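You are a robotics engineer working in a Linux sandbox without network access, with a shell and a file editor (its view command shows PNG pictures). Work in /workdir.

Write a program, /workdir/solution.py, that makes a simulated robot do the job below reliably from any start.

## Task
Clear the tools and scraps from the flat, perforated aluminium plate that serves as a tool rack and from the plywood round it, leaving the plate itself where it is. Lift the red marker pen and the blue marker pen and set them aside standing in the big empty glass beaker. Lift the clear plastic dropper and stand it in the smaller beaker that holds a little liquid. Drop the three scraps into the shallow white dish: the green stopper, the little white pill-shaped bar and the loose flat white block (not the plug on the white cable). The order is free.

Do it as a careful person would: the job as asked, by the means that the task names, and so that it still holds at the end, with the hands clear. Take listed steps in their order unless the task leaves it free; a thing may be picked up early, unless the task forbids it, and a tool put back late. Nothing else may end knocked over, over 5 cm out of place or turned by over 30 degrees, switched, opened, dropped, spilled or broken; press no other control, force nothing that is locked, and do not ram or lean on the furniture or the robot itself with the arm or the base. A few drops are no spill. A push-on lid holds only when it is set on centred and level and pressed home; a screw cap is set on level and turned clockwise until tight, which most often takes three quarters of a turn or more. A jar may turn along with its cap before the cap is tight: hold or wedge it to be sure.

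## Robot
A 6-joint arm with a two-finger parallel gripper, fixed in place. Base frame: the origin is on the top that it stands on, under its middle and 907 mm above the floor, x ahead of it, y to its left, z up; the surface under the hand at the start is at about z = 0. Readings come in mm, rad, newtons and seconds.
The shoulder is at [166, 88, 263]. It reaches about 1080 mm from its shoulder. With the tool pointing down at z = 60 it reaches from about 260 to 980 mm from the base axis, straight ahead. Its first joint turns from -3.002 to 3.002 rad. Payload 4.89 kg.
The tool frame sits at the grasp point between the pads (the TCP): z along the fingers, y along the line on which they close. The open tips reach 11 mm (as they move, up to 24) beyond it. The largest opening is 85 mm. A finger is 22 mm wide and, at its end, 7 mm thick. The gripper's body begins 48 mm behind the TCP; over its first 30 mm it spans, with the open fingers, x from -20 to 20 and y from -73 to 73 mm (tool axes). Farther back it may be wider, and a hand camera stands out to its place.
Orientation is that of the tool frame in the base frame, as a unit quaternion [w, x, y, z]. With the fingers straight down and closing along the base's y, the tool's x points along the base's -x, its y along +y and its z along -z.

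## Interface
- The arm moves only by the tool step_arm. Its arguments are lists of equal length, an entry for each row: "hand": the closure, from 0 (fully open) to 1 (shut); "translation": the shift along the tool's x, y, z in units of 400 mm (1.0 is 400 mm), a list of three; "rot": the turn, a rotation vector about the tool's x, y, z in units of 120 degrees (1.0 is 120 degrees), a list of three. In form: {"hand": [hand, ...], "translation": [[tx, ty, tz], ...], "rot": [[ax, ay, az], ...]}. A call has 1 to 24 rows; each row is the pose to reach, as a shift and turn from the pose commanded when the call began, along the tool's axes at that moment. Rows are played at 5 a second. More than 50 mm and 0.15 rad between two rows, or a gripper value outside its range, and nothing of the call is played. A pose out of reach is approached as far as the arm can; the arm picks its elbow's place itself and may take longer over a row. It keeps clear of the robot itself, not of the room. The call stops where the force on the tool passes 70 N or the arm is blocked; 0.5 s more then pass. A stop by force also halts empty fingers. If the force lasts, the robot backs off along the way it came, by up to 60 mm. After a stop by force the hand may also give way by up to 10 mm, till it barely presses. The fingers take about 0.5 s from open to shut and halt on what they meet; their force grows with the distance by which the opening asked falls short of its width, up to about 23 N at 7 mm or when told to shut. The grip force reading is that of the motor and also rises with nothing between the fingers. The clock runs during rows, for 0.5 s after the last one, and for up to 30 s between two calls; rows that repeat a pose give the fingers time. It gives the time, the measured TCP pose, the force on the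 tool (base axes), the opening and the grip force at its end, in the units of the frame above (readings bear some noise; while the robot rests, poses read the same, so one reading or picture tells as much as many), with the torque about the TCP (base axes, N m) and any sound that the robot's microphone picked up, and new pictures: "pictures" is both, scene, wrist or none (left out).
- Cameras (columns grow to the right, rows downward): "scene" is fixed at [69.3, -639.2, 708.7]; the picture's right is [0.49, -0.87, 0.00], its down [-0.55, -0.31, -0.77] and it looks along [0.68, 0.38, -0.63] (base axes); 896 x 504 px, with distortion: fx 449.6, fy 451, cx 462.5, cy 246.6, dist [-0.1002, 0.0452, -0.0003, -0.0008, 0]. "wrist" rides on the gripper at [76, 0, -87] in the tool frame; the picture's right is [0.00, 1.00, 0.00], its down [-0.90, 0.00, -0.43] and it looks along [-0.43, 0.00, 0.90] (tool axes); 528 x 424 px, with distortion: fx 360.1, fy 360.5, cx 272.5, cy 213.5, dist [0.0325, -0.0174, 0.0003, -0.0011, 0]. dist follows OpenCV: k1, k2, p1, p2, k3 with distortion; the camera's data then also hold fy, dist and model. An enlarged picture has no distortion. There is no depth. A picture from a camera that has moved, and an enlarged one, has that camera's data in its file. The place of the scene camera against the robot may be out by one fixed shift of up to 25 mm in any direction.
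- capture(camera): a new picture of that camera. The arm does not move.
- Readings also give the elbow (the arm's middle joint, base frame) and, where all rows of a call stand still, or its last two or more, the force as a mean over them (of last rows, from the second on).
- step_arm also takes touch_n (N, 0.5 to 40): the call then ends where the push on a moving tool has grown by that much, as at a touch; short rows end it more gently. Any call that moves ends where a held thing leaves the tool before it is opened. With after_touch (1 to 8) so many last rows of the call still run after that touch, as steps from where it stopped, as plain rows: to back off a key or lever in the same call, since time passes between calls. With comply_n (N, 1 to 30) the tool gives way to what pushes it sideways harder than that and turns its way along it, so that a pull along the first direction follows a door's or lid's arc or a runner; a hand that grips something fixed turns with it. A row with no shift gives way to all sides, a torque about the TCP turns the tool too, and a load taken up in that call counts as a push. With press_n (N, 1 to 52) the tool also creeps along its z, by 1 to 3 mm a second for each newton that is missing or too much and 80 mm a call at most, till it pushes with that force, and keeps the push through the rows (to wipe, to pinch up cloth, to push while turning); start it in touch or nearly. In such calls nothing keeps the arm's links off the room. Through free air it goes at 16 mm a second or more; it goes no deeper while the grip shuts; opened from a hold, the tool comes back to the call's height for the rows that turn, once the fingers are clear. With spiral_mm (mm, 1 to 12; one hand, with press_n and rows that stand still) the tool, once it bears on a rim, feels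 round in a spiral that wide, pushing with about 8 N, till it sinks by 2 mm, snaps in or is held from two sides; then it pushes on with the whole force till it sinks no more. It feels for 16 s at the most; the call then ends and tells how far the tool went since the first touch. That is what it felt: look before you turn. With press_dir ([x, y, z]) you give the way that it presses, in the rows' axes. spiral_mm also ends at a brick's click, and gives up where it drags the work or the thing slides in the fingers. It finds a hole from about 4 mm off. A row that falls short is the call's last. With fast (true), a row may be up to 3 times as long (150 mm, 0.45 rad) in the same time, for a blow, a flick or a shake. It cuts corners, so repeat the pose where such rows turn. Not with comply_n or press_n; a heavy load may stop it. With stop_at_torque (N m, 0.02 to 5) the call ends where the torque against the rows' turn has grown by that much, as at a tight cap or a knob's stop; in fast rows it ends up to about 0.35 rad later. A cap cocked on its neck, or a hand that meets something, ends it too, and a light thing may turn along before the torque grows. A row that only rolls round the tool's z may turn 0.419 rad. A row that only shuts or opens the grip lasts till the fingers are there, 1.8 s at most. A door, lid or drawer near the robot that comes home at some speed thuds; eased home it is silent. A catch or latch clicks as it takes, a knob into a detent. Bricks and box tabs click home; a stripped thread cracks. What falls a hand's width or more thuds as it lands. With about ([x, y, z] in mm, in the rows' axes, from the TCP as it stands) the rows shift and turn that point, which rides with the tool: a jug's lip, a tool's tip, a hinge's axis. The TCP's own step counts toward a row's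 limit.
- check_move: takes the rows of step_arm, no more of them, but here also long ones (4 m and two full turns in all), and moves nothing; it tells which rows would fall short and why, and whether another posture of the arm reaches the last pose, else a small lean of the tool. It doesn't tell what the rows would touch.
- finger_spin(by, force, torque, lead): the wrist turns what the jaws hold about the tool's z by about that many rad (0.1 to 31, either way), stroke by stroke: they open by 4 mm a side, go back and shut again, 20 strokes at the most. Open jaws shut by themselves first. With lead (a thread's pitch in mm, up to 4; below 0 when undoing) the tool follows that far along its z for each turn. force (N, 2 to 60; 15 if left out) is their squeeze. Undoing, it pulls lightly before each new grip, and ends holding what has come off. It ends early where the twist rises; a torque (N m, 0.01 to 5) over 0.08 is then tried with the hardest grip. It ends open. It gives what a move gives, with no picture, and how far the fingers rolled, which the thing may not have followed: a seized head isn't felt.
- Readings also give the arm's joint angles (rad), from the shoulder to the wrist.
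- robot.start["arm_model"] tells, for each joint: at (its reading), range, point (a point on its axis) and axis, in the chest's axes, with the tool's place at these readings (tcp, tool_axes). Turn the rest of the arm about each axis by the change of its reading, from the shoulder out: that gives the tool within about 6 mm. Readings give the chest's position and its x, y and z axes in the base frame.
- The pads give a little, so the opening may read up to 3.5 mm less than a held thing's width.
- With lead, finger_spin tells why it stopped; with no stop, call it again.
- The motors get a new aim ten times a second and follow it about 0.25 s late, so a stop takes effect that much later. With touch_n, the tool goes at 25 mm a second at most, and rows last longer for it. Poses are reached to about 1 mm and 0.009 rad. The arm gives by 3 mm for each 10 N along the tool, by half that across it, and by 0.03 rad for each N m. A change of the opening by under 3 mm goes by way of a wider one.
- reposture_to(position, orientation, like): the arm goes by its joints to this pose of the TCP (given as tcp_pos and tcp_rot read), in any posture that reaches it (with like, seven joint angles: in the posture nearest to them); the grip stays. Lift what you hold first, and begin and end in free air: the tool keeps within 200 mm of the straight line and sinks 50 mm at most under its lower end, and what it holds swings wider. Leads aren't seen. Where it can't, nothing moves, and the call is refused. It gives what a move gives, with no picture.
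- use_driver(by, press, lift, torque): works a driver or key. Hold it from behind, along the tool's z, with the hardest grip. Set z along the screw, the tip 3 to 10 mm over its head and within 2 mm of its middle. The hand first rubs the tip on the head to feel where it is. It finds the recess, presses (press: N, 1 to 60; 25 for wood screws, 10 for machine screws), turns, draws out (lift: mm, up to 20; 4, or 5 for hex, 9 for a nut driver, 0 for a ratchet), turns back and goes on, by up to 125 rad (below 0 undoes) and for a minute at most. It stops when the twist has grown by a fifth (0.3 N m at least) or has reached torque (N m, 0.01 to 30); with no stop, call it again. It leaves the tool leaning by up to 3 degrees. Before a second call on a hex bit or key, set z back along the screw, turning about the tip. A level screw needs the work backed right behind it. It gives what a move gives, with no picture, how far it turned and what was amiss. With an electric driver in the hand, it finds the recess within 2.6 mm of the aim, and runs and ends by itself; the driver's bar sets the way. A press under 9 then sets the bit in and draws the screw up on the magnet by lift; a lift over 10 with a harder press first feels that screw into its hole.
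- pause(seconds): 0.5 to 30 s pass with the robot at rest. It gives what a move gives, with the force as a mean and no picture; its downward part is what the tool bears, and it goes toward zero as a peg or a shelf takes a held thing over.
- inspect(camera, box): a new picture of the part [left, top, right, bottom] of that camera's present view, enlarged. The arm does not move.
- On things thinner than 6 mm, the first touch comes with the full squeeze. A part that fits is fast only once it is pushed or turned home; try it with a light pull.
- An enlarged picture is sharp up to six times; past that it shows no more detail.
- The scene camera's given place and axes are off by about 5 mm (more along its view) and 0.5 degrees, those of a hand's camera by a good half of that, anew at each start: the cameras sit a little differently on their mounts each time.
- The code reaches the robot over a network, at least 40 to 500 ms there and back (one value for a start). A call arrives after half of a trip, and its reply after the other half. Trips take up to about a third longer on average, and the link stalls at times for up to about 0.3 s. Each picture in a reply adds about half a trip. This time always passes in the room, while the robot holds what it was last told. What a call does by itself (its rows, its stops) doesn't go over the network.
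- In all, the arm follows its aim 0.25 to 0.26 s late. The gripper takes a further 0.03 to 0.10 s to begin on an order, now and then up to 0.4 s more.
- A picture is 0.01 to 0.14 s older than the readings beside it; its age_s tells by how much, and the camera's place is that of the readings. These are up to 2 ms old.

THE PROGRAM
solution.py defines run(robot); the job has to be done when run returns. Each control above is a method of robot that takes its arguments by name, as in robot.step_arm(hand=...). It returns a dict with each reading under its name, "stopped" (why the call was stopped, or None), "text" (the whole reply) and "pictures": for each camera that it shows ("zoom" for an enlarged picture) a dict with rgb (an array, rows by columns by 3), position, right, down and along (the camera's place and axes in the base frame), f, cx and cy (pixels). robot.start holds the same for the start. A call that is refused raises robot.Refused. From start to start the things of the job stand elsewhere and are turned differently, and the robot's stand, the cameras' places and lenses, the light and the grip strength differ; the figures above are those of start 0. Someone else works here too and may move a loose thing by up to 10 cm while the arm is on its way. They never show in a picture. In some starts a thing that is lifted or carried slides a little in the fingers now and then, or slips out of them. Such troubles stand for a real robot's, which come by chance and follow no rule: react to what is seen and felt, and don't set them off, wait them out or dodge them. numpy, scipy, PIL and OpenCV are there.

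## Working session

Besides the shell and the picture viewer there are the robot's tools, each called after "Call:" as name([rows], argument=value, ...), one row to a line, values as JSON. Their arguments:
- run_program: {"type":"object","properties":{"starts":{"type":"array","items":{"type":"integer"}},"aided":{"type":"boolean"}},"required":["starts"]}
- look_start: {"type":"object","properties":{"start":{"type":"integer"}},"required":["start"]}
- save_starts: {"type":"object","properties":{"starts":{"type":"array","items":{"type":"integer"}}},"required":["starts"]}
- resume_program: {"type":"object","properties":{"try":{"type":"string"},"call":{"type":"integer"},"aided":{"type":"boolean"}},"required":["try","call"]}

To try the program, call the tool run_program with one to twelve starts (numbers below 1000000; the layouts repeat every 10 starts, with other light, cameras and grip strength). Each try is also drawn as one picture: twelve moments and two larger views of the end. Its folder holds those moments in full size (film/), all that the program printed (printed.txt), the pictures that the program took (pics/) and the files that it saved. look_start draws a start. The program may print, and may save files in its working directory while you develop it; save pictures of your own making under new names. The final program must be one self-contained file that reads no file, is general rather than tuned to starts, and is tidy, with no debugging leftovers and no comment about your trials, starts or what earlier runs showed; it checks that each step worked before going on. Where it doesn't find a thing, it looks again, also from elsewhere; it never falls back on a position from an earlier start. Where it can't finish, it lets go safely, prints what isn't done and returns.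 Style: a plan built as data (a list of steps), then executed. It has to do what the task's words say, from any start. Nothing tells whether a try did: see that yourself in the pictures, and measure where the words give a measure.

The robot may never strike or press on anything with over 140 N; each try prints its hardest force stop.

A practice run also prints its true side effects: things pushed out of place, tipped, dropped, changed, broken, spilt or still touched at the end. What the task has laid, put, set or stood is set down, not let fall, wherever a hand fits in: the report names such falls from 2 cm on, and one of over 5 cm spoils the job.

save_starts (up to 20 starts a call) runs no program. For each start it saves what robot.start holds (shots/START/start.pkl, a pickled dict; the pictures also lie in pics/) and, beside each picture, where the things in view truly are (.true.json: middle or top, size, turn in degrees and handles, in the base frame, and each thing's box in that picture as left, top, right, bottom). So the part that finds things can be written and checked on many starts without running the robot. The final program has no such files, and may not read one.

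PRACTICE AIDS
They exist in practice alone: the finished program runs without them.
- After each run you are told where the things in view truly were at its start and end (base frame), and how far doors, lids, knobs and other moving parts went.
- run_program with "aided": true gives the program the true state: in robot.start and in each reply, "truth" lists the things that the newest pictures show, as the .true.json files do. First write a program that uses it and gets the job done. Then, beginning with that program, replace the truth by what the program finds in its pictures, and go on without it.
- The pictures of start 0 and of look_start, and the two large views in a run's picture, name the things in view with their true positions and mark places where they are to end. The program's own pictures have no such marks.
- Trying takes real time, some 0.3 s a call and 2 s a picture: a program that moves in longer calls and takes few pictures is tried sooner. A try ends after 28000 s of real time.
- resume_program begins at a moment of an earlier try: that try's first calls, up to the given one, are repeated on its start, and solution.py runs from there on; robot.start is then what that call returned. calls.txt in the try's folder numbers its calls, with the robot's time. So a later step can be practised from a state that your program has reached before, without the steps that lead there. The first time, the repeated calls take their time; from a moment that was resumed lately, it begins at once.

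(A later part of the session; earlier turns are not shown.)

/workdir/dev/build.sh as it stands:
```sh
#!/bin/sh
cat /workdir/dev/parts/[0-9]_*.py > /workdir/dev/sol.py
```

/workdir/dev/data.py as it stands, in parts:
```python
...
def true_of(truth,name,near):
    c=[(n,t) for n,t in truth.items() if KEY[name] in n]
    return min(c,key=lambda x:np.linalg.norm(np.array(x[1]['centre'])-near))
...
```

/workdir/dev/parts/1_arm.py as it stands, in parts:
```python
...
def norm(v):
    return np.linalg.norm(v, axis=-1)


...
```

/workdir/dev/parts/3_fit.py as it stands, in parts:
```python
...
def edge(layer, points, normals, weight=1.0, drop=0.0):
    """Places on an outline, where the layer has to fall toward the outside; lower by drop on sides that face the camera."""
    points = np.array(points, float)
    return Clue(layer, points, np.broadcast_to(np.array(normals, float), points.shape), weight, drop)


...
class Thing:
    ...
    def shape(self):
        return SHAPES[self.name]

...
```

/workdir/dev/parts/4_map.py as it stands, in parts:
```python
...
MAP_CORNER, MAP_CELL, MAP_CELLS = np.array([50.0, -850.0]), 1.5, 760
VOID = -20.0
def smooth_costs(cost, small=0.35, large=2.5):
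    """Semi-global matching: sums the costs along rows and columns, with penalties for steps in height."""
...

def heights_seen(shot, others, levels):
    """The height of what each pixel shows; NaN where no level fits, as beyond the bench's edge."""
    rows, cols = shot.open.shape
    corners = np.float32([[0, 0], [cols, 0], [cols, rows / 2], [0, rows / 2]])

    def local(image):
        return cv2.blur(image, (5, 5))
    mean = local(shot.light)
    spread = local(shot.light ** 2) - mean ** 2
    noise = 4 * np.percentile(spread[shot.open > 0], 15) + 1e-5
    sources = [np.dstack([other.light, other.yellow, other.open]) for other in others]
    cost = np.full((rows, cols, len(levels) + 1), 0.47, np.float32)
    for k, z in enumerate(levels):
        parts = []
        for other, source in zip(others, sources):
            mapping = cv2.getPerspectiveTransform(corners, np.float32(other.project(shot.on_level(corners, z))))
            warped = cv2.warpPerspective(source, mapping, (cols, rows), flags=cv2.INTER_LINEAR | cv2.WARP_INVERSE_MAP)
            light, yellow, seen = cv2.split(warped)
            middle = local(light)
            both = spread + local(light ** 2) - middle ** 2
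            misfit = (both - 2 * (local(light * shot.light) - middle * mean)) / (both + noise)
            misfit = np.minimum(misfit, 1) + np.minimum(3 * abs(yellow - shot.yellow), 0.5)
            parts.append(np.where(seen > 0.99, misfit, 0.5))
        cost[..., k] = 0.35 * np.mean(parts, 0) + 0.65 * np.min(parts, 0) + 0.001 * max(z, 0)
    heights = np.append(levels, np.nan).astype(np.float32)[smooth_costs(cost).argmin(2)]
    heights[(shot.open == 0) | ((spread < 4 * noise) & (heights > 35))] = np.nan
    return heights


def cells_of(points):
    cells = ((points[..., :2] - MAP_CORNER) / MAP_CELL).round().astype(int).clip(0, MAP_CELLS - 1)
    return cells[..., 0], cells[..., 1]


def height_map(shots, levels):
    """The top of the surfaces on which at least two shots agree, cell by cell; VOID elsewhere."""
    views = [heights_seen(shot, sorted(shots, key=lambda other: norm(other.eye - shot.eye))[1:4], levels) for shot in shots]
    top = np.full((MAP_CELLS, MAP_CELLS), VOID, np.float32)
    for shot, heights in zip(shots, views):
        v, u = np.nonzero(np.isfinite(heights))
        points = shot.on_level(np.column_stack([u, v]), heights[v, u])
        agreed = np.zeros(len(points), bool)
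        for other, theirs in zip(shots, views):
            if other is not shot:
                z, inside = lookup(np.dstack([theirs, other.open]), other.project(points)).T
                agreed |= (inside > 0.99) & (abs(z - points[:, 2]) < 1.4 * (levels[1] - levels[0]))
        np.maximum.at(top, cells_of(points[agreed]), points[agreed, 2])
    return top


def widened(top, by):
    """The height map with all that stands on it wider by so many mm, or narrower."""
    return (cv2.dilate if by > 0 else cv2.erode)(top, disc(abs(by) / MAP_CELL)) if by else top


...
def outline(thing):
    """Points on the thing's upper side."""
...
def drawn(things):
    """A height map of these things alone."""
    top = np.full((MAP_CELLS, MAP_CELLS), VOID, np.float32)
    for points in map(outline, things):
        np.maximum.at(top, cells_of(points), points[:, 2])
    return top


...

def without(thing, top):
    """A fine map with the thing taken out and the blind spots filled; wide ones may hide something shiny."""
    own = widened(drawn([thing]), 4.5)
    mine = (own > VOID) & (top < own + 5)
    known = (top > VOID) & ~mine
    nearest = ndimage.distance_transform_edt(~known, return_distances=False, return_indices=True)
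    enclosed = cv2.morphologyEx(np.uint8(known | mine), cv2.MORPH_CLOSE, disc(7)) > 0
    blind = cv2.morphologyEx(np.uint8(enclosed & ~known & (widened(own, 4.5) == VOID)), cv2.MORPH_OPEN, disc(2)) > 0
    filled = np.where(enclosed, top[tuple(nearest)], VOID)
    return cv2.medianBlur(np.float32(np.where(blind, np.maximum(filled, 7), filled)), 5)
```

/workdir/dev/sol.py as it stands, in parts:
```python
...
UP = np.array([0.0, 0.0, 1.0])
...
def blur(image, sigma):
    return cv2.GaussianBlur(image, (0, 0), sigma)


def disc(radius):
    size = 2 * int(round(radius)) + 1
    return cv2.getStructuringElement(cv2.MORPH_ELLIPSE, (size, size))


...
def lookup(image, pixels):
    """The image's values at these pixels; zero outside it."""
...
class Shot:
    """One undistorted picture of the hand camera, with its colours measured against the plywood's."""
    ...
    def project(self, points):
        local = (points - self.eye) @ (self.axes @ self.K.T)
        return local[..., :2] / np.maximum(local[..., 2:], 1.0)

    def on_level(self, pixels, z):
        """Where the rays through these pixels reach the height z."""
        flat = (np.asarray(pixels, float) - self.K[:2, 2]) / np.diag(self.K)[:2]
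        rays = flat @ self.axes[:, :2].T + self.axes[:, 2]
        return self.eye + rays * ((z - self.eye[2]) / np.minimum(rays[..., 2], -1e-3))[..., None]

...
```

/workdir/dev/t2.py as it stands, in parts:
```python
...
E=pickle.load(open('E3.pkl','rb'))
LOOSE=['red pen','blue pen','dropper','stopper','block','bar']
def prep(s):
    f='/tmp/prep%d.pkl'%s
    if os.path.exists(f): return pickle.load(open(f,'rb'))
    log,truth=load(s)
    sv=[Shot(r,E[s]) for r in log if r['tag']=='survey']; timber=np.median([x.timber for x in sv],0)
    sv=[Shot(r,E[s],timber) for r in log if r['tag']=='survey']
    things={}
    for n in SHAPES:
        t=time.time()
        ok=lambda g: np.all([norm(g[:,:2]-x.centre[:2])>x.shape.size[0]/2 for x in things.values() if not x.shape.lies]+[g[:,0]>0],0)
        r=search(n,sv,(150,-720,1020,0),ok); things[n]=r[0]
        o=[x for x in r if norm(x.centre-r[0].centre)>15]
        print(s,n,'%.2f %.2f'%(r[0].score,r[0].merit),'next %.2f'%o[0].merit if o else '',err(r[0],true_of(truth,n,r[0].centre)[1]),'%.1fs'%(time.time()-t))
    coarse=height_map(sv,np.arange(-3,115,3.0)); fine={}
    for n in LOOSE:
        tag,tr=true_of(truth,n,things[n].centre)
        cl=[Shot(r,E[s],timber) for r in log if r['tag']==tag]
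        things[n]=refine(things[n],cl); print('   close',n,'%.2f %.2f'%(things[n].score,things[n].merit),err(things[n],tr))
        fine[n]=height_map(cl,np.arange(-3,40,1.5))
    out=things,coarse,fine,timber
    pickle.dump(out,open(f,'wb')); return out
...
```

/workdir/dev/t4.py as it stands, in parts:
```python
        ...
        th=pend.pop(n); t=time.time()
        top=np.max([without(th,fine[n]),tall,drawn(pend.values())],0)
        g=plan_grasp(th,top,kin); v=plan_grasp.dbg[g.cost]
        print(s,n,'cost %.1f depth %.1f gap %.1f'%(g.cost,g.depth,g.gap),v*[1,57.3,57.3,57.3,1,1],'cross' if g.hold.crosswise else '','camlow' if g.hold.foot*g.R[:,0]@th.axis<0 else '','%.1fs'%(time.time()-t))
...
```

View /workdir/dev/m0.png

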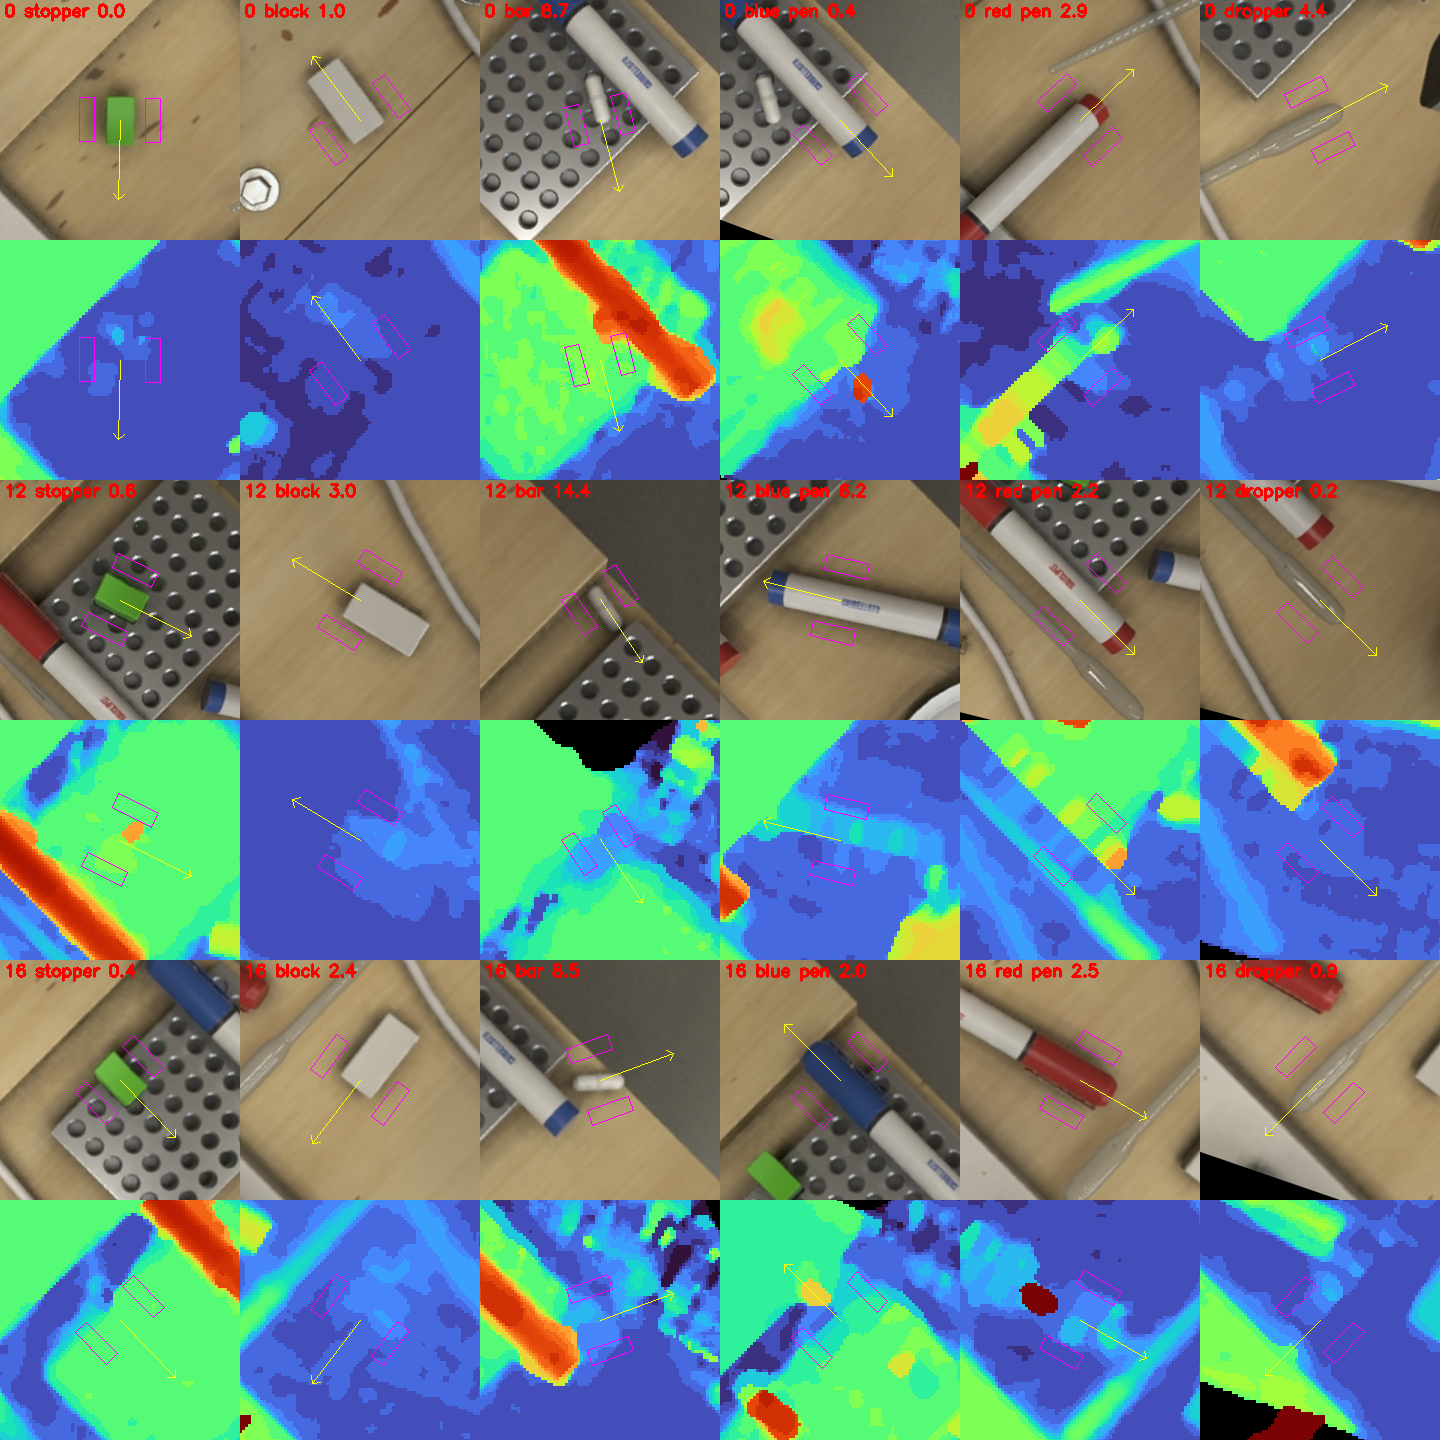

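```bash
cd /workdir/dev; python - <<'E'
p='parts/4_map.py'; s=open(p).read()
a=s.index("def heights_seen"); b=s.index("def cells_of")
s=s[:a]+'''def heights_seen(shot, others, levels, usable):
    """The height of what each usable pixel shows; NaN where no level fits, as beyond the bench's edge."""
    rows, cols = shot.open.shape
    corners = np.float32([[0, 0], [cols, 0], [cols, rows / 2], [0, rows / 2]])

    def local(image):
        return cv2.blur(image, (5, 5))
    mean = local(shot.light)
    spread = local(shot.light ** 2) - mean ** 2
    noise = 4 * np.percentile(spread[shot.open > 0], 15) + 1e-5
    sources = [np.dstack([other.light, other.yellow, usable[other]]) for other in others]
    cost = np.full((rows, cols, len(levels) + 1), 0.47, np.float32)
    for k, z in enumerate(levels):
        parts = []
        for other, source in zip(others, sources):
            mapping = cv2.getPerspectiveTransform(corners, np.float32(other.project(shot.on_level(corners, z))))
            warped = cv2.warpPerspective(source, mapping, (cols, rows), flags=cv2.INTER_LINEAR | cv2.WARP_INVERSE_MAP)
            light, yellow, seen = cv2.split(warped)
            middle = local(light)
            both = spread + local(light ** 2) - middle ** 2
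            misfit = (both - 2 * (local(light * shot.light) - middle * mean)) / (both + noise)
            misfit = np.minimum(misfit, 1) + np.minimum(3 * abs(yellow - shot.yellow), 0.5)
            parts.append(np.where(seen > 0.99, misfit, 0.5))
        cost[..., k] = 0.35 * np.mean(parts, 0) + 0.65 * np.min(parts, 0) + 0.001 * max(z, 0)
    cost[usable[shot] == 0] = 0
    heights = np.append(levels, np.nan).astype(np.float32)[smooth_costs(cost).argmin(2)]
    smooth = blur(shot.light, 1.5)
    dull = (cv2.morphologyEx(smooth, cv2.MORPH_GRADIENT, disc(4)) < 0.12) & (smooth < -0.3) & (blur(shot.yellow, 1.5) < -0.17)
    dull = cv2.dilate(cv2.morphologyEx(np.uint8(dull), cv2.MORPH_OPEN, disc(5)), disc(5)) > 0
    heights[(usable[shot] == 0) | dull | ((spread < 4 * noise) & (heights > 35))] = np.nan
    return heights


'''+s[b:]
a=s.index("def height_map"); b=s.index("def widened")
s=s[:a]+'''def past_things(shot, things):
    """The mask of what a shot shows beside the fingers and these things."""
    mask = shot.open.copy()
    for thing in things:
        points = outline(thing)
        sides = np.vstack([points - UP * drop for drop in np.arange(0, 1 if thing.shape.profile else thing.shape.size[2], 2)])
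        u, v = shot.project(sides).round().astype(int).clip(0, np.array(mask.shape[::-1]) - 1).T
        mask[v, u] = 0
    return cv2.erode(mask, disc(4))


def height_map(shots, levels, things):
    """The top of the surfaces on which at least two shots agree, cell by cell, leaving out the things; VOID elsewhere."""
    usable = {shot: past_things(shot, things) for shot in shots}
    views = [heights_seen(shot, sorted(shots, key=lambda other: norm(other.eye - shot.eye))[1:4], levels, usable) for shot in shots]
    top = np.full((MAP_CELLS, MAP_CELLS), VOID, np.float32)
    for shot, heights in zip(shots, views):
        v, u = np.nonzero(np.isfinite(heights))
        points = shot.on_level(np.column_stack([u, v]), heights[v, u])
        agreed = np.zeros(len(points), bool)
        for other, theirs in zip(shots, views):
            if other is not shot:
                z, inside = lookup(np.dstack([theirs, other.open]), other.project(points)).T
                agreed |= (inside > 0.99) & (abs(z - points[:, 2]) < 1.4 * (levels[1] - levels[0]))
        np.maximum.at(top, cells_of(points[agreed]), points[agreed, 2])
    return top


'''+s[b:]
a=s.index("def without")
s=s[:a]+'''def filled_in(top, things):
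    """A fine map with its blind spots filled from round them; those that no thing accounts for may be shiny bolts."""
    known, covered = top > VOID, widened(drawn(things), 7) > VOID
    nearest = ndimage.distance_transform_edt(~known, return_distances=False, return_indices=True)
    enclosed = cv2.morphologyEx(np.uint8(known | covered), cv2.MORPH_CLOSE, disc(7)) > 0
    blind = cv2.morphologyEx(np.uint8(enclosed & ~known & ~covered), cv2.MORPH_OPEN, disc(2)) > 0
    filled = np.where(enclosed, top[tuple(nearest)], VOID)
    return cv2.medianBlur(np.float32(np.where(blind, np.maximum(filled, 7), filled)), 5)
'''
open(p,'w').write(s)
s=open('t2.py').read()
s=s.replace("coarse=height_map(sv,np.arange(-3,115,3.0))","coarse=height_map(sv,np.arange(-3,115,3.0),[])").replace("        fine[n]=height_map(cl,np.arange(-3,40,1.5))\n","")
open('t2.py','w').write(s)
s=open('t4.py').read()
s=s.replace("        top=np.max([without(th,fine[n]),tall,drawn(pend.values())],0)\n","""        tag,tr=true_of(truth,n,th.centre); cl=[Shot(r,E[s],timber) for r in log if r['tag']==tag]
        loose=[things[k] for k in LOOSE]
        top=np.max([filled_in(height_map(cl,np.arange(-3,36,1.5),loose),loose),tall,drawn(pend.values())],0)
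""")
open('t4.py','w').write(s)
E
./build.sh;  python t4.py 0 12 16
```

```text
0 stopper cost 0.0 depth 15.8 gap 25.5 [ 0.01  0.01  0.01 -0.    6.5   6.5 ]   2.3s
0 block cost 0.4 depth 3.1 gap 31.7 [4.06 0.06 4.72 1.07 5.94 5.69]   2.0s
0 bar cost 6.7 depth -1.7 gap 15.5 [ -9.91  -0.01 -22.83  -0.01   4.82   2.18]   1.5s
0 blue pen cost 0.4 depth 9.0 gap 29.7 [ 49.66  -0.03 -15.89   0.51   6.54   6.47]  camlow 2.0s
0 red pen cost 0.0 depth 2.8 gap 29.6 [ 49.49   0.01 -22.91   0.02   6.51   6.5 ]  camlow 2.0s
0 dropper cost 1.3 depth 2.6 gap 24.1 [-57.74   0.   -13.63   3.73   5.85   5.08]  camlow 1.6s
12 stopper cost 0.6 depth 14.1 gap 25.6 [-0.1   0.11 -0.49  0.53  6.54  6.46]   2.0s
12 block cost 0.4 depth 3.1 gap 31.9 [3.15 0.59 5.97 0.45 5.54 6.1 ]   2.1s
12 bar cost 9.8 depth -3.2 gap 19.5 [  5.71   5.64 -22.92  -0.04   2.     6.76]   1.6s
12 blue pen cost 0.6 depth 3.2 gap 28.7 [ 45.02  -0.06 -14.71  -0.91   5.45   6.46]  camlow 2.0s
12 red pen cost 0.0 depth 7.7 gap 29.6 [ 49.5    0.   -15.17  -0.     6.5    6.49]  camlow 2.2s
12 dropper cost 0.1 depth 3.1 gap 25.4 [-59.86  -0.   -11.31   0.01   6.36   6.31]  camlow 1.6s
16 stopper cost 0.4 depth 15.2 gap 25.6 [-0.21 -0.12 -1.07  0.49  6.53  6.47]   1.9s
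16 block cost 0.6 depth 2.3 gap 31.5 [ 0.07  0.01 -6.58  1.2   5.67  5.7 ]   2.0s
16 bar cost 1.3 depth 3.5 gap 22.0 [-6.11  2.15  3.92 -0.16  6.43  6.18]   1.5s
16 blue pen cost 0.4 depth 9.8 gap 29.7 [ 49.66  -0.02 -15.81   0.52   6.54   6.46]  camlow 1.9s
16 red pen cost 0.5 depth 4.6 gap 31.5 [-49.5    0.   -14.53  -0.     6.5    6.51]  camlow 1.9s
16 dropper cost 0.5 depth 3.9 gap 25.5 [-55.19   0.07 -11.57  -0.13   5.92   6.83]  camlow 1.5s
```

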